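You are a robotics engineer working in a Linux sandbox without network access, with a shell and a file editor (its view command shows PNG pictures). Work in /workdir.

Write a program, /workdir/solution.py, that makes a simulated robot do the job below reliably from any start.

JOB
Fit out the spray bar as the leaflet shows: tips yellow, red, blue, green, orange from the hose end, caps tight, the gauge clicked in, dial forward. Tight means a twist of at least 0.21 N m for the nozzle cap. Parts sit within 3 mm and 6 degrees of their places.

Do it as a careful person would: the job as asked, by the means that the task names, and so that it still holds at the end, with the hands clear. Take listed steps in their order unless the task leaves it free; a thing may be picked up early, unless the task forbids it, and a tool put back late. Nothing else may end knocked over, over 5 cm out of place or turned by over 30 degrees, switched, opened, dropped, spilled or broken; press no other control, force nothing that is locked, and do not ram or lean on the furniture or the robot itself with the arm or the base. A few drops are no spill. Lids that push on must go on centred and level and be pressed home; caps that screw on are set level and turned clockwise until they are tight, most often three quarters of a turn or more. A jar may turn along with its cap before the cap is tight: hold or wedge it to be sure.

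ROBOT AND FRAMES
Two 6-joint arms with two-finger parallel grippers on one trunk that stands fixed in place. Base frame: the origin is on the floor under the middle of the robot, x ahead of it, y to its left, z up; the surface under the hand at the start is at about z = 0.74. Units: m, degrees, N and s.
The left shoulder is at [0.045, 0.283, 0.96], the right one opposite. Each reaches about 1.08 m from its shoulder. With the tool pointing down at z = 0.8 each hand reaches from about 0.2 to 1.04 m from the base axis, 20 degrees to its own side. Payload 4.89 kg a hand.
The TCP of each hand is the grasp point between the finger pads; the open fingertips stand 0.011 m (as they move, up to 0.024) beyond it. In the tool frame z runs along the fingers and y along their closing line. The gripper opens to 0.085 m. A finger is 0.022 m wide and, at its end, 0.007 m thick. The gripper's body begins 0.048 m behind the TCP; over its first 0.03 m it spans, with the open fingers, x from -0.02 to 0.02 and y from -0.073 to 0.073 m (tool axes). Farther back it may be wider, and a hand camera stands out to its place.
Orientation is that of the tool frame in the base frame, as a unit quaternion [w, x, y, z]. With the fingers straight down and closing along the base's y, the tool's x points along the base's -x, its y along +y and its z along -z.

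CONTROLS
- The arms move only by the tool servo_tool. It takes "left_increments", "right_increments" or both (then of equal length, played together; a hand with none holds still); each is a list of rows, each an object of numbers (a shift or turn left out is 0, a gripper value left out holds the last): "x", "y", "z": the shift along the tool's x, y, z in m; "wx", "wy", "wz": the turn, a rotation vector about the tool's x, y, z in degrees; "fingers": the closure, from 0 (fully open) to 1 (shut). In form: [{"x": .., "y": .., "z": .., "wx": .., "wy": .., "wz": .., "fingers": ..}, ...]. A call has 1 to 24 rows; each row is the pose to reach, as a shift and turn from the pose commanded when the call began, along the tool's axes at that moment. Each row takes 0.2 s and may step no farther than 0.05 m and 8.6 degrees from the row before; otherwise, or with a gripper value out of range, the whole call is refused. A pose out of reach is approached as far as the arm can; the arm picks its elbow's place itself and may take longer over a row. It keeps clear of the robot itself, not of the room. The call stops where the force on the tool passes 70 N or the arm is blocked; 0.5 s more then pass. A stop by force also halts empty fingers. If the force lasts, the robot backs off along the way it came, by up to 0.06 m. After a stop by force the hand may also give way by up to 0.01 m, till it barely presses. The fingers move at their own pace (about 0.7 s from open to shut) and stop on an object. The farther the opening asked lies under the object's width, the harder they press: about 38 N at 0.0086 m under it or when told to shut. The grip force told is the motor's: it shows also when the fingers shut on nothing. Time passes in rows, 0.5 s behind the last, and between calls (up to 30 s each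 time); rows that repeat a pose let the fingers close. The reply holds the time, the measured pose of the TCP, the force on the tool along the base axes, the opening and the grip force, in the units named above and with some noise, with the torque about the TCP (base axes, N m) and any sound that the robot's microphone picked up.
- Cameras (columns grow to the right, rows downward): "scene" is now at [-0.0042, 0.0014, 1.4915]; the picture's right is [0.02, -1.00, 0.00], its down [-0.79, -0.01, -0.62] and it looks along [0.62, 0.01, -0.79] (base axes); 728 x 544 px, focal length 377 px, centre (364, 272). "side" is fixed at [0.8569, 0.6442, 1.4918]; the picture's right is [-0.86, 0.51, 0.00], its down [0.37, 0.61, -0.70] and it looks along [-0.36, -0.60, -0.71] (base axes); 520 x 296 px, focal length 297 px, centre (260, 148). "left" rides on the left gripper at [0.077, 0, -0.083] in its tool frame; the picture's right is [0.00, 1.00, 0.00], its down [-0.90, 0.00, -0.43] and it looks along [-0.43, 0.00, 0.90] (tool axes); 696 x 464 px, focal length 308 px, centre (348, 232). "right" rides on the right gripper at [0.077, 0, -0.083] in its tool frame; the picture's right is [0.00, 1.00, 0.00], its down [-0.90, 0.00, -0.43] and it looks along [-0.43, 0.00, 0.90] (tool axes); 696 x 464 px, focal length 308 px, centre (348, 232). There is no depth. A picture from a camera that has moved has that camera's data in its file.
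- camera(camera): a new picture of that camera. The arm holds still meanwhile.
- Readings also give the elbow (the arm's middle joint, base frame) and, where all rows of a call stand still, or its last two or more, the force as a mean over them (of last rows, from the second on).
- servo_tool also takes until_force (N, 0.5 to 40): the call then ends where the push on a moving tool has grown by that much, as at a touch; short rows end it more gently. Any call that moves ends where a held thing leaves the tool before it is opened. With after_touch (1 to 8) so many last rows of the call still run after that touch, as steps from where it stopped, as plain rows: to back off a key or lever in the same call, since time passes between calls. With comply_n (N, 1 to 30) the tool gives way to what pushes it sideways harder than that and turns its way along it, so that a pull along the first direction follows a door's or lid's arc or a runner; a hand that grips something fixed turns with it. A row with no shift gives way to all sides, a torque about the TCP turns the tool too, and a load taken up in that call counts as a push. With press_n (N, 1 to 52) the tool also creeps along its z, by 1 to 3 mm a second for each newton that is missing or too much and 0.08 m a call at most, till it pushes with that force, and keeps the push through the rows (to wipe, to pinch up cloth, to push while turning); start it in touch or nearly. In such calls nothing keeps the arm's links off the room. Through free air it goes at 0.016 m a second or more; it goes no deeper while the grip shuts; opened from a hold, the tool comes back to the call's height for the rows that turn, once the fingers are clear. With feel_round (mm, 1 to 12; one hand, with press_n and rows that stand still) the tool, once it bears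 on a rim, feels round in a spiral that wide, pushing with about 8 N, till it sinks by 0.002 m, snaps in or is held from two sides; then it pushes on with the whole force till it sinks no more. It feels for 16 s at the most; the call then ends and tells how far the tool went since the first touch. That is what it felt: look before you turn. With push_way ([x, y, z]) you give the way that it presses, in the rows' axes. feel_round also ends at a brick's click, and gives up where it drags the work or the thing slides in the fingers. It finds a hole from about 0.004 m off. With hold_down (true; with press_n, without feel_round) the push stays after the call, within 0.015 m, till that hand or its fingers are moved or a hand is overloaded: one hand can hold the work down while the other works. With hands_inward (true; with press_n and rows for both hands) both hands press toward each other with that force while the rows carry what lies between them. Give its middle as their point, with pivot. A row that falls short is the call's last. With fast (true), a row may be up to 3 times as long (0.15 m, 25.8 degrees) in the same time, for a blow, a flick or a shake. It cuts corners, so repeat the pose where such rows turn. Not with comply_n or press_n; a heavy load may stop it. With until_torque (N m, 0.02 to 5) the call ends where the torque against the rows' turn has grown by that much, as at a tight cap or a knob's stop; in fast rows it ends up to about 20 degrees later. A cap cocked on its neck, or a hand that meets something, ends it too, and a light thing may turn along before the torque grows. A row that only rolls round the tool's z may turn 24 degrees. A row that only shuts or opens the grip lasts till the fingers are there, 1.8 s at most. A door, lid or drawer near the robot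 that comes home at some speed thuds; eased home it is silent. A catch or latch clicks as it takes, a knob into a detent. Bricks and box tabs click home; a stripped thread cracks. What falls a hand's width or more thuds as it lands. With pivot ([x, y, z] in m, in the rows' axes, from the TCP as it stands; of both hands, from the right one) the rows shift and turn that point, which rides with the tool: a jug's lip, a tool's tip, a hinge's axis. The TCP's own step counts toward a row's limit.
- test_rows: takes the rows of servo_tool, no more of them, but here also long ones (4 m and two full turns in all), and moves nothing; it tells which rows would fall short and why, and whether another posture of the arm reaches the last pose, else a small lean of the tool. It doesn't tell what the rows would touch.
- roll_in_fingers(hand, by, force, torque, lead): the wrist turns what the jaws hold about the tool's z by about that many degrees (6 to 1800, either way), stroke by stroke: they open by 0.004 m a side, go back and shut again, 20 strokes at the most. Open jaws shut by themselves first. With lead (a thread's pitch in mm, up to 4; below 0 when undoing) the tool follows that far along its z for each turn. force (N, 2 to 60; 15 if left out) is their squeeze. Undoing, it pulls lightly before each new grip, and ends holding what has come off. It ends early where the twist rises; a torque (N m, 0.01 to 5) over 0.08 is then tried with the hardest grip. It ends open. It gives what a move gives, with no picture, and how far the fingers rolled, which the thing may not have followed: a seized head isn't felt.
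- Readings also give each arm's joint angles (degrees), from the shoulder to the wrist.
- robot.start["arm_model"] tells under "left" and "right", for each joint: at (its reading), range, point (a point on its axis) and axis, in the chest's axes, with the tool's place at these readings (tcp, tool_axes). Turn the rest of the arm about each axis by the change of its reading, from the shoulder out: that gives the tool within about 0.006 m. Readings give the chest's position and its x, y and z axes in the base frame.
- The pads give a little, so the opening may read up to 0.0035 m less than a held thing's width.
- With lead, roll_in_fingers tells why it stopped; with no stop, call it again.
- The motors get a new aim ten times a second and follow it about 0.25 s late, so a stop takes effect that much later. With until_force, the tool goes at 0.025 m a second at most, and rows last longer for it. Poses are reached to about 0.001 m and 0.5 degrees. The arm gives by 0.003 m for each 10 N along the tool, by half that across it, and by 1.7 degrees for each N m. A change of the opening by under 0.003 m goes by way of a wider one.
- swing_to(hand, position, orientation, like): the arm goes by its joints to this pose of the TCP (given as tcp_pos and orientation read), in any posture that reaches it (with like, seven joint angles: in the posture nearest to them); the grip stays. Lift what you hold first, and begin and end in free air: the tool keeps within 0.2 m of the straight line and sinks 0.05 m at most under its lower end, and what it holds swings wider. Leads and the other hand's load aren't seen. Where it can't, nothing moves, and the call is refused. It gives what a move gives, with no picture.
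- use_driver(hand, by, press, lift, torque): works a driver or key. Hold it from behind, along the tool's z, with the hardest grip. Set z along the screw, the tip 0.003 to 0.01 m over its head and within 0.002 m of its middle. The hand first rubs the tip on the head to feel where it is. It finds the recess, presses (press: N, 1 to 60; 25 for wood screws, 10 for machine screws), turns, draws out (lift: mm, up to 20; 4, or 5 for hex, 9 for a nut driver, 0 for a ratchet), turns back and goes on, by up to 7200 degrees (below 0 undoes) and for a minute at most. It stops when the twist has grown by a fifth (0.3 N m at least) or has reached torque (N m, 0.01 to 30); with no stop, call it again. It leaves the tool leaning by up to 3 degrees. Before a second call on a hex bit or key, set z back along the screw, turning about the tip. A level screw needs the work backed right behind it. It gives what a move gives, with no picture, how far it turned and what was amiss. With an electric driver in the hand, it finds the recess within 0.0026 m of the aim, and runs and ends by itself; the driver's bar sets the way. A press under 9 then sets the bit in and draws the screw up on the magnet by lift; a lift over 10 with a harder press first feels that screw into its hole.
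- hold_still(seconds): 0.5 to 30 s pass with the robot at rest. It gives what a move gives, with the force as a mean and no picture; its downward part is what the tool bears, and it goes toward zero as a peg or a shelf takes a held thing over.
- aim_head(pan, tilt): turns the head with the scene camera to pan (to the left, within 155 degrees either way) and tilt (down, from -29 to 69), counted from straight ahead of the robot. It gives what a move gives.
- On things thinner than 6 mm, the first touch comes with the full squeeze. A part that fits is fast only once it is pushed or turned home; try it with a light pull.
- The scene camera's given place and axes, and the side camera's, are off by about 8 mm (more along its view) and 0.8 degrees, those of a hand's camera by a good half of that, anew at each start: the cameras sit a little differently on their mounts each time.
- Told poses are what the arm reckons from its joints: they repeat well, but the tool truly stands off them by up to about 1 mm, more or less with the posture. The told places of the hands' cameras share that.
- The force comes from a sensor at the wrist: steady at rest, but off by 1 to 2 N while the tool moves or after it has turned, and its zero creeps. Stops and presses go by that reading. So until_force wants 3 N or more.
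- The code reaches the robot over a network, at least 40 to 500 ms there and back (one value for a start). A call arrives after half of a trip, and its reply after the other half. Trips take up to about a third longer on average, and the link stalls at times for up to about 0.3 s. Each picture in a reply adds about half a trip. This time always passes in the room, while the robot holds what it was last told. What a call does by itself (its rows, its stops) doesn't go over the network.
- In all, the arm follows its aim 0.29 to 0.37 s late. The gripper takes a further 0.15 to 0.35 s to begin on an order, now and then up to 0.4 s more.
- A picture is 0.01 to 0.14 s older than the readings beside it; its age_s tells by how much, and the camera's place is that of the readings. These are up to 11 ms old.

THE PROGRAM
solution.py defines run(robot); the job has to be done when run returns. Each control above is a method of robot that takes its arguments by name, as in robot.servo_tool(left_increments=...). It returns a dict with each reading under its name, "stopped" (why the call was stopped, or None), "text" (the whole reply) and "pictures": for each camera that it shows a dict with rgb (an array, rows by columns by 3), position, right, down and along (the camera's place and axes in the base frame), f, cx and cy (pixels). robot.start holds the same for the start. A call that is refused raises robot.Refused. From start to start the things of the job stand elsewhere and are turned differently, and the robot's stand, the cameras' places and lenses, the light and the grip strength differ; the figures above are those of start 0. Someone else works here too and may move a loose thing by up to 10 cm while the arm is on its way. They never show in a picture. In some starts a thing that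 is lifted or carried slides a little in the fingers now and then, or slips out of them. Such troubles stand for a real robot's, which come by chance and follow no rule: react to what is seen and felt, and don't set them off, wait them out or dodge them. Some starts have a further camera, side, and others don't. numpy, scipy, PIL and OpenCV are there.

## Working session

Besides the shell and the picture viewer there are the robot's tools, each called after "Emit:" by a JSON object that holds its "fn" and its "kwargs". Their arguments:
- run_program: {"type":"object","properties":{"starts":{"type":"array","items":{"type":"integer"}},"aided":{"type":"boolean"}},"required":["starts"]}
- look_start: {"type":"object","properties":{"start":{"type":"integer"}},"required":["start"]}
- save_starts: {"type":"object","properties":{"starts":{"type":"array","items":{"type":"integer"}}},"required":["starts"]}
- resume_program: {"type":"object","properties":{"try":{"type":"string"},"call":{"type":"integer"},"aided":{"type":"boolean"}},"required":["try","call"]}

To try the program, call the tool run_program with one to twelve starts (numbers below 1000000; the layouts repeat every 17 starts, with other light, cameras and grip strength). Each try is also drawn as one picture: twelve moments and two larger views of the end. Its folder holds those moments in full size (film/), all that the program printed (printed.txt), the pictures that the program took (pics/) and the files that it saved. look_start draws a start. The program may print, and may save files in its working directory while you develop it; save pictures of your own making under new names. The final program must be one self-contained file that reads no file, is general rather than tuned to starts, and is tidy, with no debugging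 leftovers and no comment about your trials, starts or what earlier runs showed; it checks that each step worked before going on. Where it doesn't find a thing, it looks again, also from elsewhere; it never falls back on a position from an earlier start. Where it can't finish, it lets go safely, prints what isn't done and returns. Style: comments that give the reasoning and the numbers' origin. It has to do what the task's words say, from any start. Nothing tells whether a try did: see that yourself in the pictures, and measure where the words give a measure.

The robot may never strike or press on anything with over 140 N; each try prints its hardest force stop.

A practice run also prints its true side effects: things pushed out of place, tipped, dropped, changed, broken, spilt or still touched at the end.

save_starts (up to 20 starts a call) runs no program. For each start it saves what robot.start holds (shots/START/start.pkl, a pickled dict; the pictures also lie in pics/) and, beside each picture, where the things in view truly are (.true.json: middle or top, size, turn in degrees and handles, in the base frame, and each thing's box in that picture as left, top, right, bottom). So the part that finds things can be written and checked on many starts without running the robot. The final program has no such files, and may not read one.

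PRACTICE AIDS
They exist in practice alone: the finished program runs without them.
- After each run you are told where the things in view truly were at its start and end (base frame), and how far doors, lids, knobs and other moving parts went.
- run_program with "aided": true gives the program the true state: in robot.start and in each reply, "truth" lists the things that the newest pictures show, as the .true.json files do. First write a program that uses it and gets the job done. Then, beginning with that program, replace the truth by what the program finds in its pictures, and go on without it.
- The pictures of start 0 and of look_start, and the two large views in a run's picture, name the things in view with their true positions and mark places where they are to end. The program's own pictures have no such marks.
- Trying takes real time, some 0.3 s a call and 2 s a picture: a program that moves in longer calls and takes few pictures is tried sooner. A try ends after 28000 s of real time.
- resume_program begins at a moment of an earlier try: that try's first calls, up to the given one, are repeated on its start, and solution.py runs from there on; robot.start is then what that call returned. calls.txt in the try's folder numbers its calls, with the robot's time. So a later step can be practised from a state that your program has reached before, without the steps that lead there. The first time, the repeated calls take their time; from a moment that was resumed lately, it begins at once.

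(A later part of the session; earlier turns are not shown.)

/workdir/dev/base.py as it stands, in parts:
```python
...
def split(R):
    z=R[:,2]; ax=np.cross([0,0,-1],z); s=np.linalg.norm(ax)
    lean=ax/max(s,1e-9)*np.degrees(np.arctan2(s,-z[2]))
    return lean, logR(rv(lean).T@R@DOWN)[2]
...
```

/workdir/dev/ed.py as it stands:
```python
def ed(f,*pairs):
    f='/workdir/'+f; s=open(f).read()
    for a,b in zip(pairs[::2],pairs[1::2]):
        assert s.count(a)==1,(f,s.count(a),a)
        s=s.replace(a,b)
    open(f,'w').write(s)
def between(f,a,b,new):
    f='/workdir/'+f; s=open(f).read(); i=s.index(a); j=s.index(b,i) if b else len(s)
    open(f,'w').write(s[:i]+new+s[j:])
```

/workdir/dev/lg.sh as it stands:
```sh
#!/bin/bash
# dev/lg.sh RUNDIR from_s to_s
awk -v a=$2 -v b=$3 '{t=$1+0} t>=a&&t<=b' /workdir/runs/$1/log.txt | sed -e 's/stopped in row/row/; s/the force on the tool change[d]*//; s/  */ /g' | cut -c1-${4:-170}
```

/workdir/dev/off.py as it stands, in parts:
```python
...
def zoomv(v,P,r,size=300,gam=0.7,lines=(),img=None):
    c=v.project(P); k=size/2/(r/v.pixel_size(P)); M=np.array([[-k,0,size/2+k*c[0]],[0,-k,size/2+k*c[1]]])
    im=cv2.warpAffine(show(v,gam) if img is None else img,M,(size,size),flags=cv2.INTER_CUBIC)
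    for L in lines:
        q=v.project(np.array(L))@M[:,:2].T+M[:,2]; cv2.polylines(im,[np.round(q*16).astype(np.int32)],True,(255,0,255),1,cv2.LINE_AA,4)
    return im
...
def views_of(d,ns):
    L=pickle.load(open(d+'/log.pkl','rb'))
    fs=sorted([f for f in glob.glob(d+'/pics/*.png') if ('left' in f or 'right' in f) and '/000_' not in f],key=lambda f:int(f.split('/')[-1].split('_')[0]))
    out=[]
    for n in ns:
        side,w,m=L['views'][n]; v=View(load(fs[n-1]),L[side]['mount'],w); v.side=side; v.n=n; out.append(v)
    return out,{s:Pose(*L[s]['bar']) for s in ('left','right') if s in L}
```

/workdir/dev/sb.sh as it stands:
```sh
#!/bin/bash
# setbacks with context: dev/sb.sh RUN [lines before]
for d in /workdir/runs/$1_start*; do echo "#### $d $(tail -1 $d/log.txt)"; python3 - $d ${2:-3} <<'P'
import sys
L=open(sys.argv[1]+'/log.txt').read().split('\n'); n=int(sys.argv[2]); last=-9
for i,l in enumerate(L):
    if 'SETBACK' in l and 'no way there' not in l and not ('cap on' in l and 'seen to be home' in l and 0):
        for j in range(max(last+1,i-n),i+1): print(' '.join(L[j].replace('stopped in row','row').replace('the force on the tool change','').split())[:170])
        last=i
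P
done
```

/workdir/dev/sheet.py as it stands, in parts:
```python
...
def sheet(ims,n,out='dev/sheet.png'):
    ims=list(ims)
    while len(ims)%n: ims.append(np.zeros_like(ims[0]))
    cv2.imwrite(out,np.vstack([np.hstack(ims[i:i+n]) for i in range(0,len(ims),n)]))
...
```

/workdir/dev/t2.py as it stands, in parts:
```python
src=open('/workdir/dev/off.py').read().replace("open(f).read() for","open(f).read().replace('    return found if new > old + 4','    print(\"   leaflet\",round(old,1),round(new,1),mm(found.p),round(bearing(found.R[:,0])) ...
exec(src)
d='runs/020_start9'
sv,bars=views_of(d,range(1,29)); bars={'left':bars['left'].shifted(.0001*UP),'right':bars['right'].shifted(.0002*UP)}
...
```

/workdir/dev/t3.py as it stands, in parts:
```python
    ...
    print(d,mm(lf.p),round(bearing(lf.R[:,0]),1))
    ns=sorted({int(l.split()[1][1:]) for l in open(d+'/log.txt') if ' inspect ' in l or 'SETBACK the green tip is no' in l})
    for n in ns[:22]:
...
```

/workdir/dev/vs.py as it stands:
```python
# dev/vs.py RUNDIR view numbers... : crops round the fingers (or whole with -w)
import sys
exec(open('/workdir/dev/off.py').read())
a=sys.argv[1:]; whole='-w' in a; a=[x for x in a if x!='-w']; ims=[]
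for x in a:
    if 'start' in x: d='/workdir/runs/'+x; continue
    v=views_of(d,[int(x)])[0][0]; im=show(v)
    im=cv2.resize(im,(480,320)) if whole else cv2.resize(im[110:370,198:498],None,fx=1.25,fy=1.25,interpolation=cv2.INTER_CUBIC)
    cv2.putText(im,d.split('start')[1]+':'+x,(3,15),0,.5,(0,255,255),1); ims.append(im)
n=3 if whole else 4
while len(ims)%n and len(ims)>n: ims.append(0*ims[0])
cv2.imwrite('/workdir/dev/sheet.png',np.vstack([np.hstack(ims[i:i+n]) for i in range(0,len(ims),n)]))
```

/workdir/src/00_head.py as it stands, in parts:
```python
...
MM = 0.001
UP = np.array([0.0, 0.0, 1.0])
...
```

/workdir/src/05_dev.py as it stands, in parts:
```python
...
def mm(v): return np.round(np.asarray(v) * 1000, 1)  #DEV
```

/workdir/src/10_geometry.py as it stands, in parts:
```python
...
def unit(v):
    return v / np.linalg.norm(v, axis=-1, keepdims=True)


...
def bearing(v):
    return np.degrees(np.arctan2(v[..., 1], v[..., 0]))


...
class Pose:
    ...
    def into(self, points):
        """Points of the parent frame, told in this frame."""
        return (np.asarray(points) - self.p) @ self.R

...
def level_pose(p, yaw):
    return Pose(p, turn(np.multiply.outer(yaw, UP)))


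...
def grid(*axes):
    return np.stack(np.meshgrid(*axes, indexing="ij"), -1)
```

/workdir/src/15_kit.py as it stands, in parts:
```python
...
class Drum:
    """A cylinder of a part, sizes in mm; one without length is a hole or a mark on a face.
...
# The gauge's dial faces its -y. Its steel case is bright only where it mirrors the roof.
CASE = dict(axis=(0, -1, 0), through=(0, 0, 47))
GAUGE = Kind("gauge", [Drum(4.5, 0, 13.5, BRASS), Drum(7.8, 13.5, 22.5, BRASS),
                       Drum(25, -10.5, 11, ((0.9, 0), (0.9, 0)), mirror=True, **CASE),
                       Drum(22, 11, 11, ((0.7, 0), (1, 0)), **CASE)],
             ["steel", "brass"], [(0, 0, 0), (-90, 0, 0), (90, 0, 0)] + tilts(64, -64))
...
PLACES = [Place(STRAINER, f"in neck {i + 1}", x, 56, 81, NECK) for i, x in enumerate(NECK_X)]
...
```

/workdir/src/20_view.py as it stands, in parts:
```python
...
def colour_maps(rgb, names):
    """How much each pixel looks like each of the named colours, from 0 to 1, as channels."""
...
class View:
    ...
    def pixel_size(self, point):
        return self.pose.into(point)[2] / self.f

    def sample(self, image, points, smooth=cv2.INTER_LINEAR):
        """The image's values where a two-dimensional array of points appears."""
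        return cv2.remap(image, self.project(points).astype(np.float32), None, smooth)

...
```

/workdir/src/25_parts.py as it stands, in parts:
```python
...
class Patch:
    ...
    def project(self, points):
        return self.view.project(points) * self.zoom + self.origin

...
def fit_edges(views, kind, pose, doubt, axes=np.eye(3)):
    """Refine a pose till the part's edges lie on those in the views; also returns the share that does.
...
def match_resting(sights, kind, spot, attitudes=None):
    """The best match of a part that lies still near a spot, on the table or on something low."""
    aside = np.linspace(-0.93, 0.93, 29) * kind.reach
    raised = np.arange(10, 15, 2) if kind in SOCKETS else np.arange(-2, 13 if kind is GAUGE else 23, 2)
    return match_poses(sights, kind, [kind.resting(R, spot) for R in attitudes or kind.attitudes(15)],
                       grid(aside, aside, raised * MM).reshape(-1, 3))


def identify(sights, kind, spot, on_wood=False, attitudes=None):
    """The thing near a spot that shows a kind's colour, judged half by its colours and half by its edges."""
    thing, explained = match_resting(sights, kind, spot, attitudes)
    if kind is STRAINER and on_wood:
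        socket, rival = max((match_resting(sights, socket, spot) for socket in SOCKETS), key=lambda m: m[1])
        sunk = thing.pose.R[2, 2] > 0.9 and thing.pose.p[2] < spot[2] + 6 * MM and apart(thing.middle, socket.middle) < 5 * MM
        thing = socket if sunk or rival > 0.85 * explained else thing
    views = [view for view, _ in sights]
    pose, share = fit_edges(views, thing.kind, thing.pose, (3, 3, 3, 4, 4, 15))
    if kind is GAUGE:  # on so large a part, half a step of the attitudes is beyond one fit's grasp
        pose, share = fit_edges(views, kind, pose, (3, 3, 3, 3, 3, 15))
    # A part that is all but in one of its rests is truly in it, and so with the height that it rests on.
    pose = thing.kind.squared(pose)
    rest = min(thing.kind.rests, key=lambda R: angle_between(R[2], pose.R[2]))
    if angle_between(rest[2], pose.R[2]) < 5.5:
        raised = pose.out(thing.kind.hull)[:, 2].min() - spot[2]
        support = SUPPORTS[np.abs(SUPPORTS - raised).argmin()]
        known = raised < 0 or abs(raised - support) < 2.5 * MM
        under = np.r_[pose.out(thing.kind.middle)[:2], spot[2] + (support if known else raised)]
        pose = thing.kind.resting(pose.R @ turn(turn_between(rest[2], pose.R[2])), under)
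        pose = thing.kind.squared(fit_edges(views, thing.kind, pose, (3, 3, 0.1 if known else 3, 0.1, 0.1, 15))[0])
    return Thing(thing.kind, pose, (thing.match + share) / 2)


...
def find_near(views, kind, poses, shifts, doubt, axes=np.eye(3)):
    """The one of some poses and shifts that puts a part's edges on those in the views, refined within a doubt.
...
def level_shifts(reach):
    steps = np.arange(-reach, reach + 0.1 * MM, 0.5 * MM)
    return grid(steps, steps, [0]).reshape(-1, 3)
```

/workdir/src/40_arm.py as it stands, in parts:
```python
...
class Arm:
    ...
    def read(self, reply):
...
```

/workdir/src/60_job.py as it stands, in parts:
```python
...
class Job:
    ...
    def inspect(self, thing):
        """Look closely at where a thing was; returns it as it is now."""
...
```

View /workdir/dev/sheet.png

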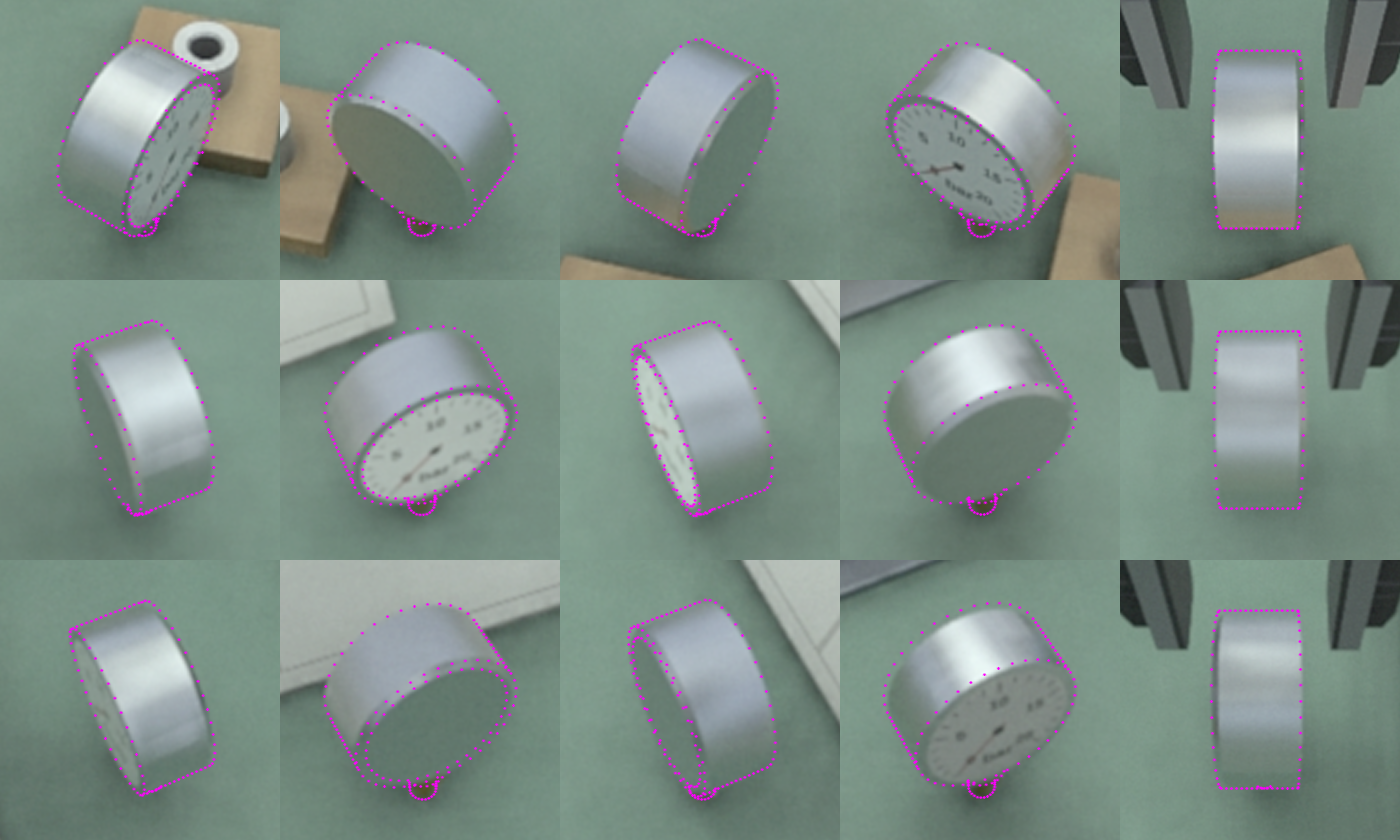

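```bash
cd /workdir && cat > /tmp/e.py <<'E'
exec(open('/workdir/dev/ed.py').read())
ed('src/15_kit.py',
"""                       Drum(25, -10.5, 11, ((0.9, 0), (0.9, 0)), mirror=True, **CASE),
""","""                       Drum(25, -9.5, 11, STEEL, mirror=True, **CASE),
                       Drum(23.5, 11, 11, STEEL, (0, 1, 0), CASE["through"], mirror=True),
""",
"""CASE = dict(axis=(0, -1, 0), through=(0, 0, 47))
""","""CASE, STEEL = dict(axis=(0, -1, 0), through=(0, 0, 47)), ((0.9, 0), (0.9, 0))
""")
ed('src/25_parts.py',
"""def identify(""",'''def dial_is_right(views, pose):
    """Whether a gauge faces as its pose tells. A dial in the shade is as dim as the back, but it has a black hub."""
    votes, steps = 0, np.linspace(-8, 8, 17) * MM
    for view in views:
        facing = unit(pose.into(view.pose.p) - 47 * MM * UP)[1]
        face = pose.out(grid(steps, [11 * MM * np.sign(facing)], 47 * MM + steps)[:, 0])
        if abs(facing) > 0.25 and view.sample(view.open, face).min() > 0.99:
            tones = view.tones(view.project(face)).mean(axis=2)
            hub = np.median(tones) - tones[5:-5, 5:-5].min()
            log("     hub", round(facing, 2), round(hub, 2), round(view.grain, 3), mm(view.pixel_size(pose.p)))  #DEV
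            votes -= facing * np.clip(hub - 0.1, -0.1, 0.1)
    return votes >= 0


def identify(''')
E
python3 /tmp/e.py
cat > /tmp/g.py <<'E'
exec(open('/workdir/dev/off.py').read())
import re
out=[]
def log(*a): out.append(a[1:])
for d in sorted(glob.glob('runs/025_*'))+['runs/020_start9','runs/020_start5']:
    L=open(d+'/log.txt').read(); L=L[L.index('== the gauge'):]
    m=re.search(r'v(\d+) +inspect.*at \[(.*?)\]',L); n=int(m[1]); P=np.array(m[2].split(),float)/1000
    vs,bars=views_of(d,range(n-3,n+2)); bar=bars[vs[0].side]
    t=identify([(v,v.open) for v in vs[:4]],GAUGE,np.r_[P[:2],bar.p[2]])
    pose, share = find_near(vs[4:], GAUGE, [t.pose], level_shifts(4 * MM), (1, 1, 0.1, 0.1, 0.1, 0.1))
    out.clear(); r=dial_is_right(vs[:4],t.pose)
    print(d,mm(t.middle),round(bearing(t.pose.R[:,0]),1),round(t.match,2),'pre',mm(pose.p-t.pose.p),round(share,2),r,[(float(o[0]),round(float(o[1]),2)) for o in out],out[0][2:])
    out.clear(); r=dial_is_right(views_of(d,range(1,29))[0],t.pose); print('    survey',r,[(float(o[0]),round(float(o[1]),2)) for o in out])
    m=re.search(r'v(\d+) +home\? the gauge',L)
    if m:
        n=int(m[1]); vs,_=views_of(d,[n-1,n]); out.clear(); r=dial_is_right(vs,bars[vs[0].side]@PLACES[-1].home); print('    home',r,[(float(o[0]),round(float(o[1]),2)) for o in out])
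E
python3 /tmp/g.py
```

```text
runs/025_start0 [ 616.1 -302.7  776.5] 100.4 0.76 pre [ 0.1  0.  -0. ] 0.63 True [(-0.35, 0.4), (0.49, 0.02), (0.34, 0.01), (-0.5, 0.73)] (np.float32(0.016), np.float64(0.8))
    survey True [(-0.39, 0.65), (0.31, 0.01), (0.7, 0.01), (0.48, 0.02)]
    home True [(0.26, 0.01)]
runs/025_start11 [ 547.1 -236.2  776.7] 13.7 0.76 pre [-0.3  0.2 -0. ] 0.46 True [(-0.47, 0.77), (-0.37, 0.44), (0.47, 0.03), (0.38, 0.04)] (np.float32(0.035), np.float64(0.9))
    survey True [(0.86, 0.02), (0.46, 0.04), (0.64, 0.03), (0.66, 0.04)]
    home True []
runs/025_start13 [742.8 -53.5 776.1] -93.0 0.76 pre [-0.2 -2.2 -0. ] 0.33 True [(-0.55, 0.52), (0.54, 0.02)] (np.float32(0.016), np.float64(0.8))
    survey True [(-0.34, 0.17), (-0.37, 0.36), (-0.4, 0.37), (-0.61, 0.55), (-0.46, 0.26), (-0.51, 0.72), (-0.48, 0.55), (-0.48, 0.22), (-0.71, 0.37), (-0.4, 0.24)]
runs/025_start16 [ 763.9 -264.9  776.2] 17.2 0.77 pre [ 0.1 -0.3 -0. ] 0.46 True [(0.3, 0.01), (0.54, 0.03), (-0.31, 0.33), (-0.54, 0.91)] (np.float32(0.017), np.float64(0.8))
    survey True [(0.89, 0.0), (0.92, 0.01), (0.81, 0.01), (0.7, 0.01), (0.81, 0.01), (0.62, 0.01), (0.5, 0.02), (0.46, 0.01), (0.55, 0.01)]
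    home True [(0.26, 0.02)]
runs/025_start2 [763.2  37.3 755.2] 3.0 0.76 pre [-0.   0.7  0. ] 0.64 False [(0.89, 0.84), (0.81, 1.12), (0.78, 1.02), (0.85, 1.0)] (np.float32(0.014), np.float64(0.8))
    survey False [(0.79, 1.44), (0.69, 1.41), (0.57, 0.97), (0.75, 1.38), (0.87, 1.17), (0.86, 1.15), (0.82, 1.37), (0.7, 1.35), (0.82, 1.05), (0.87, 1.01), (0.8, 1.11), (0.76, 0.98), (0.92, 1.15), (1.0, 1.05), (0.98, 1.16), (0.94, 1.18), (0.77, 0.88), (0.6, 0.18), (0.64, 0.71), (0.74, 1.0), (0.78, 0.55)]
    home True [(-0.67, 1.4), (-0.81, 1.27)]
runs/025_start3 [ 794.1 -316.4  776.9] -18.9 0.76 pre [ 0.1 -0.3 -0. ] 0.6 True [(0.53, 0.01), (0.31, 0.01), (-0.54, 0.85), (-0.28, 0.39)] (np.float32(0.014), np.float64(0.8))
    survey True [(0.71, 0.03), (0.85, 0.01), (0.55, 0.02), (0.62, 0.02), (0.55, 0.02), (0.4, 0.02)]
    home True [(0.26, 0.01)]
runs/025_start4 [848.9 -49.6 777.1] -90.7 0.55 pre [ 0.8 -0.5 -0. ] 0.38 False [(-0.56, 0.02), (-0.28, 0.02), (0.54, 0.54)] (np.float32(0.022), np.float64(0.8))
    survey False [(-0.3, 0.01), (-0.33, 0.01), (-0.41, 0.0), (-0.69, 0.02), (-0.73, 0.02), (-0.49, 0.03), (-0.48, 0.02), (-0.27, 0.01), (-0.51, 0.01), (-0.72, 0.02), (-0.83, 0.02), (-0.42, 0.02)]
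    home False [(0.27, 0.2)]
runs/025_start6 [717.   15.8 776.2] 146.6 0.75 pre [ 0.4 -0.1  0. ] 0.58 True [(0.57, 0.02), (-0.57, 0.9)] (np.float32(0.025), np.float64(0.8))
    survey True [(-0.46, 0.19), (-0.47, 0.39), (-0.28, 0.06), (0.25, 0.01), (0.46, 0.01), (0.69, 0.03), (0.38, 0.02), (0.27, 0.03), (0.4, 0.02), (0.47, 0.01), (0.68, 0.01), (0.55, 0.01)]
    home True [(0.27, 0.03)]
runs/020_start9 [ 828.4 -135.4  775.6] -113.8 0.85 pre [-0.1 -0.2 -0. ] 0.57 True [(-0.59, 1.28), (0.6, 0.01)] (np.float32(0.018), np.float64(0.8))
    survey True [(-0.72, 0.7), (-0.73, 0.74), (-0.59, 0.34), (-0.58, 0.52), (-0.35, 0.46), (-0.33, 0.37), (-0.57, 0.54), (-0.75, 0.55), (-0.68, 1.22), (-0.6, 1.21), (-0.27, 0.75), (-0.39, 0.86), (-0.46, 0.77), (-0.67, 1.02), (-0.78, 1.06)]
    home True [(0.25, 0.02)]
runs/020_start5 [ 594.4 -272.   776.2] -151.2 0.83 pre [ 0.   0.4 -0. ] 0.63 True [(0.58, 0.02), (-0.58, 1.4)] (np.float32(0.022), np.float64(0.8))
    survey True [(-0.77, 1.62), (-0.74, 0.56), (-0.63, 1.42), (-0.65, 1.09), (-0.4, 0.82), (-0.57, 1.05)]
    home True [(0.28, 0.02)]
```

```bash
cd /workdir && grep -B48 -A14 "would not go in" runs/025_start6/log.txt | grep -v "stopped in row" | sed 's/  */ /g' | cut -c1-130; dev/sb.sh 025 2 | grep -A12 "start13\|start3" | cut -c1-150 | head -30; for d in runs/025*; do echo $d $(grep -c " insert " $d/log.txt); done
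```

```text
752s v141 insert (0, 0) [0.2 0. 0.3] [1. 0.4 0.2]
759s v143 home? the cap on neck 1 0.34 0.69 [-0.2 0.6 -0.9] 0
759s v143 == the cap on neck 1
834s v143 roll 1050.0 7 [ 1.3 0.1 -5.7] [-0.35, 0.14, 0.12] 45.2
860s v143 . the twist at the wrist rose to the torque asked for None [0.6165 0.285 0.8377] [ 0.5 0.4 -0.3] 0.0452
860s v143 roll 103.0 3 [ 0.6 0.3 -5.9] [-0.08, 0.06, 0.02] 45.2
861s v143 == the cap on neck 2
873s v147 inspect 0.08 [ 1.2 1.1 -0. ] at [715.7 531.4 745.5] tilt 0 0.82
873s v147 plan left c1.2 w31 o0 d6.5 take c0.0 lean0 op40 leave c1.2 lean0
882s v148 pregrasp [ 0.8 0.5 -0. ] 0.79
889s v148 gripped 32.8 [-0.3 0.1 -0. ] [-0.2 0.2 0.1]
897s v150 home? the red tip on neck 2 0.85 0.67 [ 1.3 0.4 -0.8] 0
897s v150 landmark [ 0.2 -1.1 -0.3] 0.65
898s v151 held [ 2.6 -0. 0. ] foot [ 2.6 -0.1 0. ] [0.1 0.3 0. ] 0.43 32.8
905s v151 insert (0, 0) [-0.3 0.2 5.4] [-0.7 -0.2 0.4]
909s v152 held [0.6 0.1 0. ] foot [-2.9 0.1 -0.6] [ -0. -20.6 -0. ] 0.57 32.8
915s v152 insert (1.7, 0) [-1.5 0.3 15. ] [ 0. 0. -0.1]
916s v153 held [-0.1 0.1 0. ] foot [-0. 0.1 0. ] [-0.1 0.4 -0. ] 0.57 32.8
922s v153 insert (-1.7, 0) [ 1.7 -0.4 11.6] [0. 0.1 1.4]
922s v154 held [0.1 0. 0. ] foot [0.1 0. 0. ] [-0.1 0.2 -0. ] 0.53 32.8
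928s v154 insert (0.8, 1.4) [-0.5 1.1 14.4] [-0.1 -0.2 1.1]
929s v155 held [-0.1 0. 0. ] foot [-0.1 0. 0. ] [0. 0.2 0. ] 0.55 32.8
935s v155 insert (-0.8, -1.4) [ 1.3 -1.1 11.9] [0.3 0. 1.1]
936s v156 held [ 0. -0. 0.] foot [0.1 0. 0. ] [-0.1 0.3 -0. ] 0.55 32.8
942s v156 insert (-0.8, 1.4) [ 1.1 0.9 11.5] [0.1 0.1 0.1]
943s v157 held [-0. -0. 0.] foot [-0. -0. 0.] [-0. 0.1 -0. ] 0.51 32.8
948s v157 insert (0.8, -1.4) [-0.3 -1.5 14.1] [0.2 0.1 0. ]
949s v158 held [-0.1 -0. 0. ] foot [-0. 0. 0.] [-0.1 0.3 -0. ] 0.58 32.8
957s v158 insert (3.5, 0) [-2.5 0.7 14.4] [0. 0.1 0.3]
958s v159 held [-0. 0. 0.] foot [-0. 0. 0.] [ 0. -0. 0.] 0.57 32.8
964s v159 insert (-3.5, 0) [ 3.6 -0.4 11.5] [-0.4 0.2 1. ]
965s v160 held [-0. -0. 0.] foot [ 0. -0. 0.] [-0. 0.1 -0. ] 0.56 32.8
972s v160 insert (5.5, 0) [-4.1 0.7 14.7] [2.1 0.4 0.5]
973s v161 held [-0.1 -0. 0. ] foot [-0.1 -0. 0. ] [ 0. -0. 0.] 0.46 32.8
977s v161 insert (-5.5, 0) [ 6.2 -1.1 21.9] [ 0. -0.3 1. ]
978s v162 held [-0. -0. 0.] foot [-0. -0. 0.] [0. 0.1 0. ] 0.52 32.8
978s v162 SETBACK the cap would not go in
993s v162 == the cap on neck 2
1008s v166 inspect 0.08 [ 1.4 1.3 -3.3] at [717.1 533.2 745.5] tilt 0 0.83
1008s v166 plan left c1.2 w31 o0 d6.5 take c0.0 lean0 op40 leave c1.2 lean0
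1016s v167 pregrasp [ 1. 0.6 -0. ] 0.8
1022s v167 gripped 32.8 [-0.1 0.3 -0.3] [0. 0.3 0.1]
1029s v169 home? the red tip on neck 2 0.85 0.7 [ 0. -0.6 -0.7] 0
1029s v169 landmark [-0.7 0. -0.3] 0.68
1031s v170 held [0.1 0.1 0. ] foot [0.1 0.1 0. ] [0. 0.2 0. ] 0.68 32.8
1040s v170 insert (0, 0) [0.9 0.1 0. ] [0.3 0.2 0.2]
1046s v172 home? the cap on neck 2 0.38 0.75 [-0.2 0.6 -0.7] 0
1046s v172 == the cap on neck 2
#### /workdir/runs/025_start13 1852s v249 END 1 206.891228394
655s v124 plan right c0.0 w12 o0 d5.5 take c0.0 lean0 op28 leave c0.0 lean0
664s v125 pregrasp [0. 0. 0.] 0.0
664s v125 SETBACK the orange tip is no longer where it was seen
676s v129 inspect 0.08 [39.8 46.4 -3.1] at [ 549.9 -192.4 748. ] tilt 102 0.82
676s v129 inspect 0.2 [39.8 46.4 -3.1] at [ 549.9 -192.4 748. ] tilt 102 0.82
676s v129 SETBACK the orange tip is no longer where it was seen
1596s v193 plan right c0.1 w22 o0 d10.0 take c0.0 lean0 op32 leave c0.0 lean0
1605s v194 pregrasp [ 0.3 -2.8 -0. ] 0.27
1605s v194 SETBACK the gauge is no longer where it was seen
1617s v198 plan right c0.1 w22 o0 d10.0 take c0.0 lean0 op32 leave c0.0 lean0
1626s v199 pregrasp [ 0.7 -2.7 -0. ] 0.29
1626s v199 SETBACK the gauge is no longer where it was seen
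--
#### /workdir/runs/025_start3 1609s v215 END 0 173.66688939
334s v68 home? the strainer in neck 4 0.93 0.75 [-1. 0.3 -0.5] 0
334s v68 == the strainer in neck 5
350s v72 SETBACK the strainer is no longer where it was seen
365s v72 == the strainer in neck 5
406s v88 survey [('gau', 0.72), ('yel', 0.8), ('red', 0.81), ('blu', 0.81), ('gre', 0.7), ('ora', 0.79), ('cap', 0.82), ('cap', 0.85), ('cap', 0.84), 
406s v88 SETBACK no strainer was at hand, so the table was looked over again
#### /workdir/runs/025_start4 2013s v263 END 1 215.496053198
1756s v193 . row 7 (right hand): d None [ 0.7149 -0.1016 0.8542] [-0.4 3.1 0.1] 0.0219
1762s v195 home? the gauge in the coupler 0.75 0.64 [-0.7 0.7 -1.2] 179.8
1762s v195 SETBACK the gauge in the coupler is not seen to be home
1775s v199 == the gauge in the coupler
1830s v215 survey []
runs/025_start0 20
runs/025_start11 18
runs/025_start13 17
runs/025_start16 16
runs/025_start2 16
runs/025_start3 23
runs/025_start4 18
runs/025_start6 27
```

```bash
cd /workdir && grep "calibrated\|inspect" runs/025_start6/log.txt | sed 's/  */ /g' | cut -c1-130; grep -h " insert " runs/025_start{0,3,4,11,13}/log.txt | sed 's/  */ /g' | grep -B1 -v "(0, 0)" | cut -c1-70; python3 dev/vs.py 025_start6 148 149 150 151 152 153 162 170
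```

```text
19s v6 calibrated left [ 0.9573 6.4066 -10.9757 0.5969 -0.4523 -0.415 ] [0.6159 0.1547 0.7368] 0.17845568000746456
53s v20 calibrated right [-3.3763 2.27 -2.0399 0.5225 0.0522 0.1021] [0.6152 0.1547 0.7402] 0.1303190182637053
103s v32 inspect 0.08 [0.3 0.6 0. ] at [540. 385.8 750.8] tilt 0 0.85
155s v42 inspect 0.08 [-0.1 -0.5 -0. ] at [474.9 286.7 750.8] tilt 0 0.88
202s v52 inspect 0.08 [ 0.5 -0.2 -0. ] at [562.1 132.7 750.8] tilt 0 0.88
255s v62 inspect 0.08 [-0.1 0.3 0. ] at [699.9 109.9 750.8] tilt 0 0.86
305s v72 inspect 0.08 [ 1.1 -0.6 -0. ] at [441.2 102.5 750.8] tilt 0 0.87
356s v82 inspect 0.08 [ 0.9 -0.1 -0. ] at [ 634.5 -102.9 765.3] tilt 0 0.76
408s v92 inspect 0.08 [-0.1 0.2 -0. ] at [663.9 161.8 747.8] tilt 0 0.84
461s v102 inspect 0.08 [ 0. 0.6 -0. ] at [671.3 223.9 744.6] tilt 102 0.84
513s v107 inspect 0.08 [-0.6 0.4 -0.2] at [434.5 223.1 748. ] tilt 102 0.88
604s v117 inspect 0.08 [-0. -0.3 -0. ] at [420. 17.6 747.8] tilt 0 0.79
659s v127 inspect 0.08 [ 0.6 0.1 -0. ] at [ 504.5 -147.7 751.1] tilt 0 0.84
718s v137 inspect 0.08 [ 0.9 1.6 -0. ] at [555.5 559.9 745.5] tilt 0 0.86
873s v147 inspect 0.08 [ 1.2 1.1 -0. ] at [715.7 531.4 745.5] tilt 0 0.82
1008s v166 inspect 0.08 [ 1.4 1.3 -3.3] at [717.1 533.2 745.5] tilt 0 0.83
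1163s v176 inspect 0.08 [ 1.4 0.1 -0. ] at [806.5 405.8 745.5] tilt 0 0.81
1318s v186 inspect 0.08 [-0.8 -0.1 0. ] at [ 634. -114.1 748.9] tilt 0 0.87
1472s v196 inspect 0.08 [-0.2 0.1 0. ] at [ 732.6 -147.3 748.9] tilt 0 0.9
1622s v206 inspect 0.08 [-3.1 1.3 -5. ] at [717.1 15.8 776.2] tilt 0 0.75
416s v86 insert (0, 0) [ 0.3 -0.2 3.7] [0.5 0.2 0.8]
420s v87 insert (1.7, 0) [1.9 0.2 4.2] [0.5 0.7 0.6]
425s v88 insert (-1.7, 0) [-1.4 -0.2 1.3] [-0.3 -0.4 1.5]
--
958s v153 insert (0, 0) [-0. 0.2 0.2] [ 0.2 -0.3 1.3]
969s v154 insert (1.7, 0) [-0.5 0.6 0.8] [ 0. -0.5 1.1]
1132s v164 insert (0, 0) [-0.1 0.3 0.2] [-0.3 1.9 0.9]
1145s v165 insert (1.7, 0) [-0.6 1. 0.6] [-0.2 -0.1 0.5]
--
682s v136 insert (0, 0) [-0.3 0.2 3.5] [-0.3 0. 0.7]
686s v137 insert (1.7, 0) [-1.8 0.3 2.4] [-0.9 0.3 0.1]
691s v138 insert (-1.7, 0) [ 2. -0.6 4.2] [ 0. -0.2 0.9]
696s v139 insert (0.8, 1.4) [-1.1 1.8 3.5] [-0.7 0.1 0.7]
701s v140 insert (-0.8, -1.4) [-0.4 -1.2 3.8] [ 0.3 -0.1 0.4]
705s v141 insert (-0.8, 1.4) [1.9 1. 4.1] [ 0.3 -0.9 0.8]
710s v142 insert (0.8, -1.4) [-0.8 -1.3 3.8] [0.1 0.3 1.1]
715s v143 insert (3.5, 0) [-3.4 1.4 1.8] [-0.4 0.5 1.1]
--
532s v81 insert (0, 0) [-0.6 0.3 22.3] [-2.1 0.1 0.1]
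537s v82 insert (1.7, 0) [ 2.1 0.2 26.1] [ 0.3 -0.1 1.1]
547s v83 insert (-1.7, 0) [-1.6 -0.8 7.3] [-0.4 -0.8 0.2]
--
528s v91 insert (0, 0) [0.1 0.4 2.7] [-0.4 -0.7 0.5]
534s v92 insert (1.7, 0) [1.3 0.6 3.5] [ 1. -0.6 0.7]
541s v93 insert (-1.7, 0) [-1.5 -0.3 0.7] [-0.4 0. 1.5]
--
548s v106 insert (0, 0) [-0.2 0.4 3.6] [ 0.1 -0.3 0.3]
552s v107 insert (1.7, 0) [ 1.7 -0.2 4.4] [-0.1 -0.2 0.9]
559s v108 insert (-1.7, 0) [-2.2 0.3 1.5] [-0.3 0.2 0.8]
```

View /workdir/dev/sheet.png

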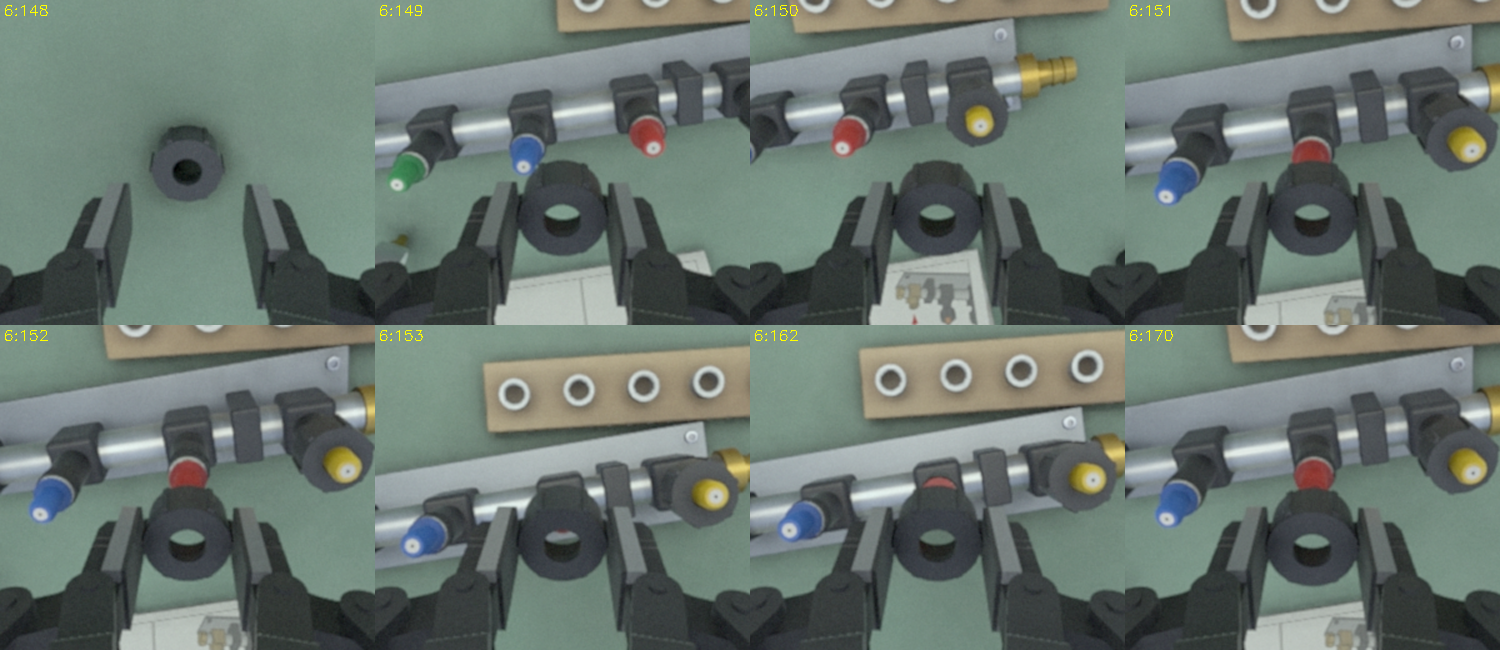

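```bash
cd /workdir && dev/lg.sh 025_start0 375 440 130| grep -v "row"; dev/lg.sh 025_start0 945 985 130; echo;  dev/lg.sh 025_start3 650 725 130| grep -v "row"; echo; dev/lg.sh 025_start4 480 555 130| grep -v "row"; echo;  dev/lg.sh 025_start11 480 555 130| grep -v "row"; echo; dev/lg.sh 025_start13 500 570 130| grep -v "row"
```

```text
379s v83 pregrasp [-0.1 0.1 -0. ] 0.83
388s v83 gripped 11.6 [ 0.1 -0. -1.2] [0.1 0. 0.2]
403s v83 flip [0.1, -10.1, 0.0, 125.1, 25.3, -90.3, 0.1]
411s v85 home? the strainer in neck 1 0.9 0.52 [-1.2 -0.1 0.4] 0
411s v85 landmark [ 0.6 0.7 -0.1] 0.53
412s v86 held [ 0.5 -0. 0. ] foot [ 0.7 -0. -2. ] [-0. -7.3 -0. ] 0.6 11.6
416s v86 insert (0, 0) [ 0.3 -0.2 3.7] [0.5 0.2 0.8]
416s v87 held [0. 0. 0.] foot [ 0. -0. -0.1] [-0. -0.4 0. ] 0.61 11.6
420s v87 insert (1.7, 0) [1.9 0.2 4.2] [0.5 0.7 0.6]
421s v88 held [-0. 0. 0.] foot [-0. -0. -0.1] [-0. -0.3 0. ] 0.66 11.6
425s v88 insert (-1.7, 0) [-1.4 -0.2 1.3] [-0.3 -0.4 1.5]
434s v90 home? the yellow tip on neck 1 0.85 0.74 [-0.9 0.8 0.5] 0
434s v90 == the red tip on neck 2
949s v152 home? the red tip on neck 2 0.87 0.79 [-0.1 -1.2 -0.3] 0
949s v152 landmark [-0.9 0.2 -0.2] 0.81
951s v153 held [ 0.2 -0.1 0. ] foot [ 0.1 -0.1 0. ] [ 0. -0.3 0. ] 0.7 33.1
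958s v153 . row 14 (left hand): None [0.6162 0.1191 0.8468] [ 0.2 -0.3 1.3] 0.0331
958s v153 insert (0, 0) [-0. 0.2 0.2] [ 0.2 -0.3 1.3]
962s v154 held [ 0.2 -0. 0. ] foot [ 0.1 -0. 0. ] [ 0. -0.6 0. ] 0.74 33.1
969s v154 . row 14 (left hand): None [0.616 0.1196 0.8474] [ 0. -0.5 1.1] 0.0328
969s v154 insert (1.7, 0) [-0.5 0.6 0.8] [ 0. -0.5 1.1]
970s v154 . row 2 (left hand): None [0.616 0.1196 0.8473] [ 0.8 -0.4 0.2] 0.0328
975s v156 home? the cap on neck 2 0.38 0.74 [-0.4 -0.5 0.4] 0
975s v156 == the cap on neck 2

650s v132 inspect 0.08 [-0.7 -0.1 -0. ] at [683. 50.2 755.3] tilt 0 0.76
650s v132 plan left c0.9 w12 o-4 d5.5 take c0.5 lean12 op28 leave c0.1 lean12
665s v133 pregrasp [ 0.1 0.1 -0. ] 0.76
671s v133 gripped 12.2 [-0.1 0.3 -0.5] [-0.1 -0.2 0.1]
677s v135 home? the strainer in neck 4 0.93 0.65 [-0.4 0.8 -0.6] 0
677s v135 landmark [ 0.7 0.4 -0.4] 0.65
678s v136 held [-0.4 -0. -0. ] foot [ 3.3 -0. -1.3] [-0. 13.9 0. ] 0.71 12.2
682s v136 insert (0, 0) [-0.3 0.2 3.5] [-0.3 0. 0.7]
683s v137 held [ 0.3 -0.1 0. ] foot [ 0.3 -0.1 0. ] [-0.1 -0.1 0. ] 0.69 12.2
686s v137 insert (1.7, 0) [-1.8 0.3 2.4] [-0.9 0.3 0.1]
688s v138 held [ 0.1 -0.1 0. ] foot [ 0.1 -0. -0. ] [-0. 0.1 0. ] 0.69 12.2
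691s v138 insert (-1.7, 0) [ 2. -0.6 4.2] [ 0. -0.2 0.9]
692s v139 held [-0.2 -0. -0. ] foot [-0.2 -0. 0. ] [-0. -0.1 0. ] 0.71 12.2
696s v139 insert (0.8, 1.4) [-1.1 1.8 3.5] [-0.7 0.1 0.7]
697s v140 held [ 0.1 -0. 0. ] foot [ 0.1 -0. -0. ] [-0. 0. 0.] 0.69 12.2
701s v140 insert (-0.8, -1.4) [-0.4 -1.2 3.8] [ 0.3 -0.1 0.4]
702s v141 held [ 0.3 -0.1 0. ] foot [ 0.3 -0.1 -0. ] [-0. 0.1 0. ] 0.64 12.2
705s v141 insert (-0.8, 1.4) [1.9 1. 4.1] [ 0.3 -0.9 0.8]
706s v142 held [-0.4 0. -0. ] foot [-0.5 0. 0. ] [ 0. -0.2 -0. ] 0.71 12.2
710s v142 insert (0.8, -1.4) [-0.8 -1.3 3.8] [0.1 0.3 1.1]
711s v143 held [0.1 0. 0. ] foot [ 0.1 -0. 0. ] [ 0. -0.1 -0. ] 0.68 12.2
715s v143 insert (3.5, 0) [-3.4 1.4 1.8] [-0.4 0.5 1.1]
720s v145 home? the green tip on neck 4 0.86 0.75 [-0.5 0.8 -0.6] 0
720s v145 == the orange tip on neck 5

486s v77 inspect 0.08 [-0.7 -0.9 -0.1] at [504.7 76.9 748.3] tilt 82 0.74
486s v77 plan right c3.3 w18 o-4 d6.0 take c0.0 lean2 op28 leave c3.0 lean84 FLIP
497s v78 pregrasp [-0.1 -0. -0. ] 0.77
504s v78 gripped 17.2 [ 0.2 -0.4 -0.1] [ 0.6 -0.3 0.3]
520s v78 flip [0.0, -9.9, 0.0, 124.8, 24.7, -90.0, 0.2]
525s v80 landmark [ 0.7 -0.7 0.1] 0.7
528s v81 held [0.4 0.1 0. ] foot [ 0.4 0.3 -0. ] [-0. -0.1 -0.4] 0.77 17.2
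532s v81 insert (0, 0) [-0.6 0.3 22.3] [-2.1 0.1 0.1]
534s v82 held [-0.1 -0. 0.1] foot [-0.1 0.1 -0.1] [-0. -0.4 -0.3] 0.78 17.2
537s v82 insert (1.7, 0) [ 2.1 0.2 26.1] [ 0.3 -0.1 1.1]
539s v83 held [-0. -0. 0.] foot [-0.1 0.1 -0. ] [-0. -0.2 -0.1] 0.77 17.2
547s v83 insert (-1.7, 0) [-1.6 -0.8 7.3] [-0.4 -0.8 0.2]
553s v85 home? the strainer in neck 5 0.9 0.57 [ 0.6 -0.2 -0.4] 0
553s v85 == the yellow tip on neck 1

483s v88 pregrasp [ 0. -0.1 -0. ] 0.86
493s v88 gripped 11.9 [ 0.3 0.3 -1.6] [ 0.6 -0.2 -0.5]
509s v88 flip [0.0, -10.1, 0.0, 124.9, 24.5, -90.2, 0.3]
519s v90 home? the strainer in neck 1 0.9 0.62 [-0.3 -0.1 -0.4] 0
519s v90 landmark [-0.1 0.3 -0.3] 0.61
521s v91 held [ 0. -0. 0.] foot [ 0.1 0. -2. ] [ 0. -7.2 -0. ] 0.65 11.9
528s v91 insert (0, 0) [0.1 0.4 2.7] [-0.4 -0.7 0.5]
529s v92 held [-0. -0. 0.] foot [-0. -0. -0.] [ 0. -0.2 -0. ] 0.73 11.9
534s v92 insert (1.7, 0) [1.3 0.6 3.5] [ 1. -0.6 0.7]
535s v93 held [ 0. -0. 0.] foot [ 0. -0. -0.] [ 0. -0.2 -0. ] 0.67 11.9
541s v93 insert (-1.7, 0) [-1.5 -0.3 0.7] [-0.4 0. 1.5]
551s v95 home? the yellow tip on neck 1 0.85 0.85 [-1.1 0.4 0.1] 0
551s v95 == the red tip on neck 2

505s v103 pregrasp [ 0.1 -0.3 -0. ] 0.69
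514s v103 gripped 12.1 [ 0.2 0.1 -1.2] [ 0.1 -0.3 0.1]
533s v103 flip [0.3, -10.0, 0.0, 124.9, 24.9, -90.6, 0.0]
542s v105 home? the strainer in neck 3 0.87 0.53 [ 1.3 0.9 -0.4] 0
542s v105 landmark [ 1.1 -1.3 -0.3] 0.51
543s v106 held [ 0.5 -0. 0. ] foot [ 0.6 -0. -2. ] [ 0. -7.4 -0. ] 0.66 11.7
548s v106 insert (0, 0) [-0.2 0.4 3.6] [ 0.1 -0.3 0.3]
549s v107 held [0.1 0. 0. ] foot [ 0.1 0. -0. ] [-0. -0.2 0. ] 0.65 11.7
552s v107 insert (1.7, 0) [ 1.7 -0.2 4.4] [-0.1 -0.2 0.9]
553s v108 held [0. 0. 0.] foot [ 0. 0. -0.] [-0. -0.2 0. ] 0.67 11.7
559s v108 insert (-1.7, 0) [-2.2 0.3 1.5] [-0.3 0.2 0.8]
568s v110 home? the blue tip on neck 3 0.83 0.83 [ 1.8 1.7 -0.7] 0
568s v110 == the green tip on neck 4
```

```bash
cd /workdir && cat > /tmp/e.py <<'E'
exec(open('/workdir/dev/ed.py').read())
between('src/25_parts.py','def dial_is_right','def identify','''def faced_right(views, pose):
    """A gauge's pose, turned about if its dial is on the other face.

    A dial in the shade is as dim as the back, but its hub is darker by 0.2 or more, and the back's middle by 0.04 at most.
    """
    votes, steps = 0, np.linspace(-8, 8, 17) * MM
    for view in views:
        facing = unit(pose.into(view.pose.p) - 47 * MM * UP)[1]
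        face = pose.out(grid(steps, [11 * MM * np.sign(facing)], 47 * MM + steps)[:, 0])
        if abs(facing) > 0.25 and view.sample(view.open, face).min() > 0.99:
            tones = view.tones(view.project(face)).mean(axis=2)
            votes += facing * np.clip(np.median(tones) - tones[5:-5, 5:-5].min() - 0.1, -0.1, 0.1)
    return pose @ level_pose([0, 0, 0], 180 * (votes > 0))


''')
ed('src/25_parts.py',
"""        pose, share = fit_edges(views, kind, pose, (3, 3, 3, 3, 3, 15))""",
"""        pose, share = fit_edges(views, kind, faced_right(views, pose), (3, 3, 3, 3, 3, 15))""")
E
python3 /tmp/e.py
cat > /tmp/g.py <<'E'
exec(open('/workdir/dev/off.py').read())
vs,bars=views_of('runs/025_start4',[196,197,198,199]); bar=bars[vs[0].side]; home=bar@PLACES[-1].home
S=[(v,v.open) for v in vs]
t,_=match_resting(S,GAUGE,home.p); print(mm(t.pose.p-home.p),bearing(t.pose.R[:,0]),t.match)
t=identify(S,GAUGE,home.p); print(mm(t.pose.p-home.p),bearing(t.pose.R[:,0]),t.match)
vs,bars=views_of('runs/025_start4',[186,187,188,189]);S=[(v,v.open) for v in vs]
t,_=match_resting(S,GAUGE,np.array([.848,-.05,bar.p[2]])); print(mm(t.pose.p),bearing(t.pose.R[:,0]),t.match)
t=identify(S,GAUGE,np.array([.848,-.05,bar.p[2]])); print(mm(t.pose.p),bearing(t.pose.R[:,0]),t.match)
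ims=[]
for v in vs: ims.append(zoomv(v,t.pose.out([0,0,.045]),0.05,200,img=cv2.cvtColor((255*colour_maps(v.rgb,['steel'])).astype(np.uint8),cv2.COLOR_GRAY2BGR)))
vs,bars=views_of('runs/025_start3',[69,70,71,72])
for v in vs: ims.append(zoomv(v,np.array([.785,-.139,.75]),0.11,200))
sheet(ims,4)
E
python3 /tmp/g.py; dev/lg.sh 025_start3 270 450 130 | grep -v row | grep "inspect\|SETB"
```

```text
[ 2.5  0.  -2. ] -90.00000000000001 0.480786
[ 0.4 -0.1 -0.1] 90.24249284565731 0.57148767
[848.  -47.5 739.1] 90.0 0.64972585
[848.  -49.8 741. ] 88.55556613256839 0.61592495
350s v72 SETBACK the strainer is no longer where it was seen
406s v88 SETBACK no strainer was at hand, so the table was looked over again
440s v92 inspect 0.08 [-1.8 1. -0.1] at [ 785.3 -139.1 754.9] tilt 0 0.9
```

View /workdir/dev/sheet.png

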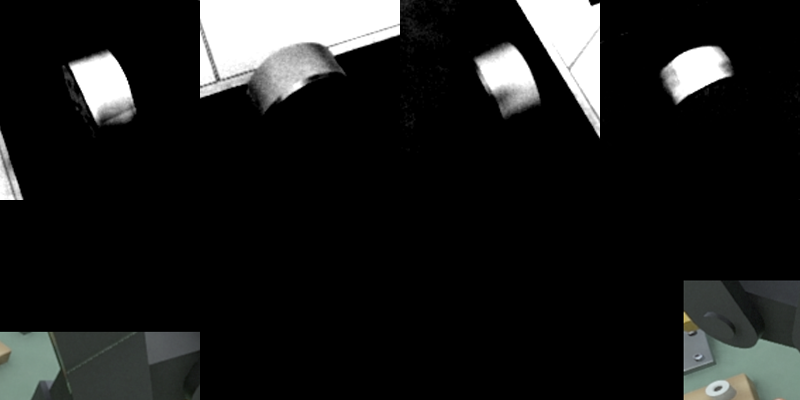

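```bash
cd /workdir && grep "survey\|inspect" runs/025_start3/log.txt | head -6 | sed 's/  */ /g' | cut -c1-400; python3 dev/vs.py 025_start3 69 70 71 -w
```

```text
72s v28 survey [('gau', 0.78), ('yel', 0.82), ('red', 0.81), ('blu', 0.8), ('gre', 0.7), ('ora', 0.8), ('cap', 0.81), ('cap', 0.88), ('cap', 0.83), ('cap', 0.87), ('cap', 0.84), ('str', 0.72), ('str', 0.88), ('str', 0.91), ('str', 0.92), ('str', 0.74)]
108s v32 inspect 0.08 [ 2.4 -0. -0. ] at [757.3 485.3 753.2] tilt 0 0.91
156s v42 inspect 0.08 [ 1.4 -0.7 0. ] at [671.2 189.4 753.3] tilt 0 0.89
210s v52 inspect 0.08 [-0. 0.3 -0. ] at [832.1 112.5 753.3] tilt 0 0.91
268s v62 inspect 0.08 [-0.6 -0.3 -0. ] at [790.1 1.8 748.1] tilt 82 0.75
406s v88 survey [('gau', 0.72), ('yel', 0.8), ('red', 0.81), ('blu', 0.81), ('gre', 0.7), ('ora', 0.79), ('cap', 0.82), ('cap', 0.85), ('cap', 0.84), ('cap', 0.82), ('cap', 0.82), ('str', 0.91)]
```

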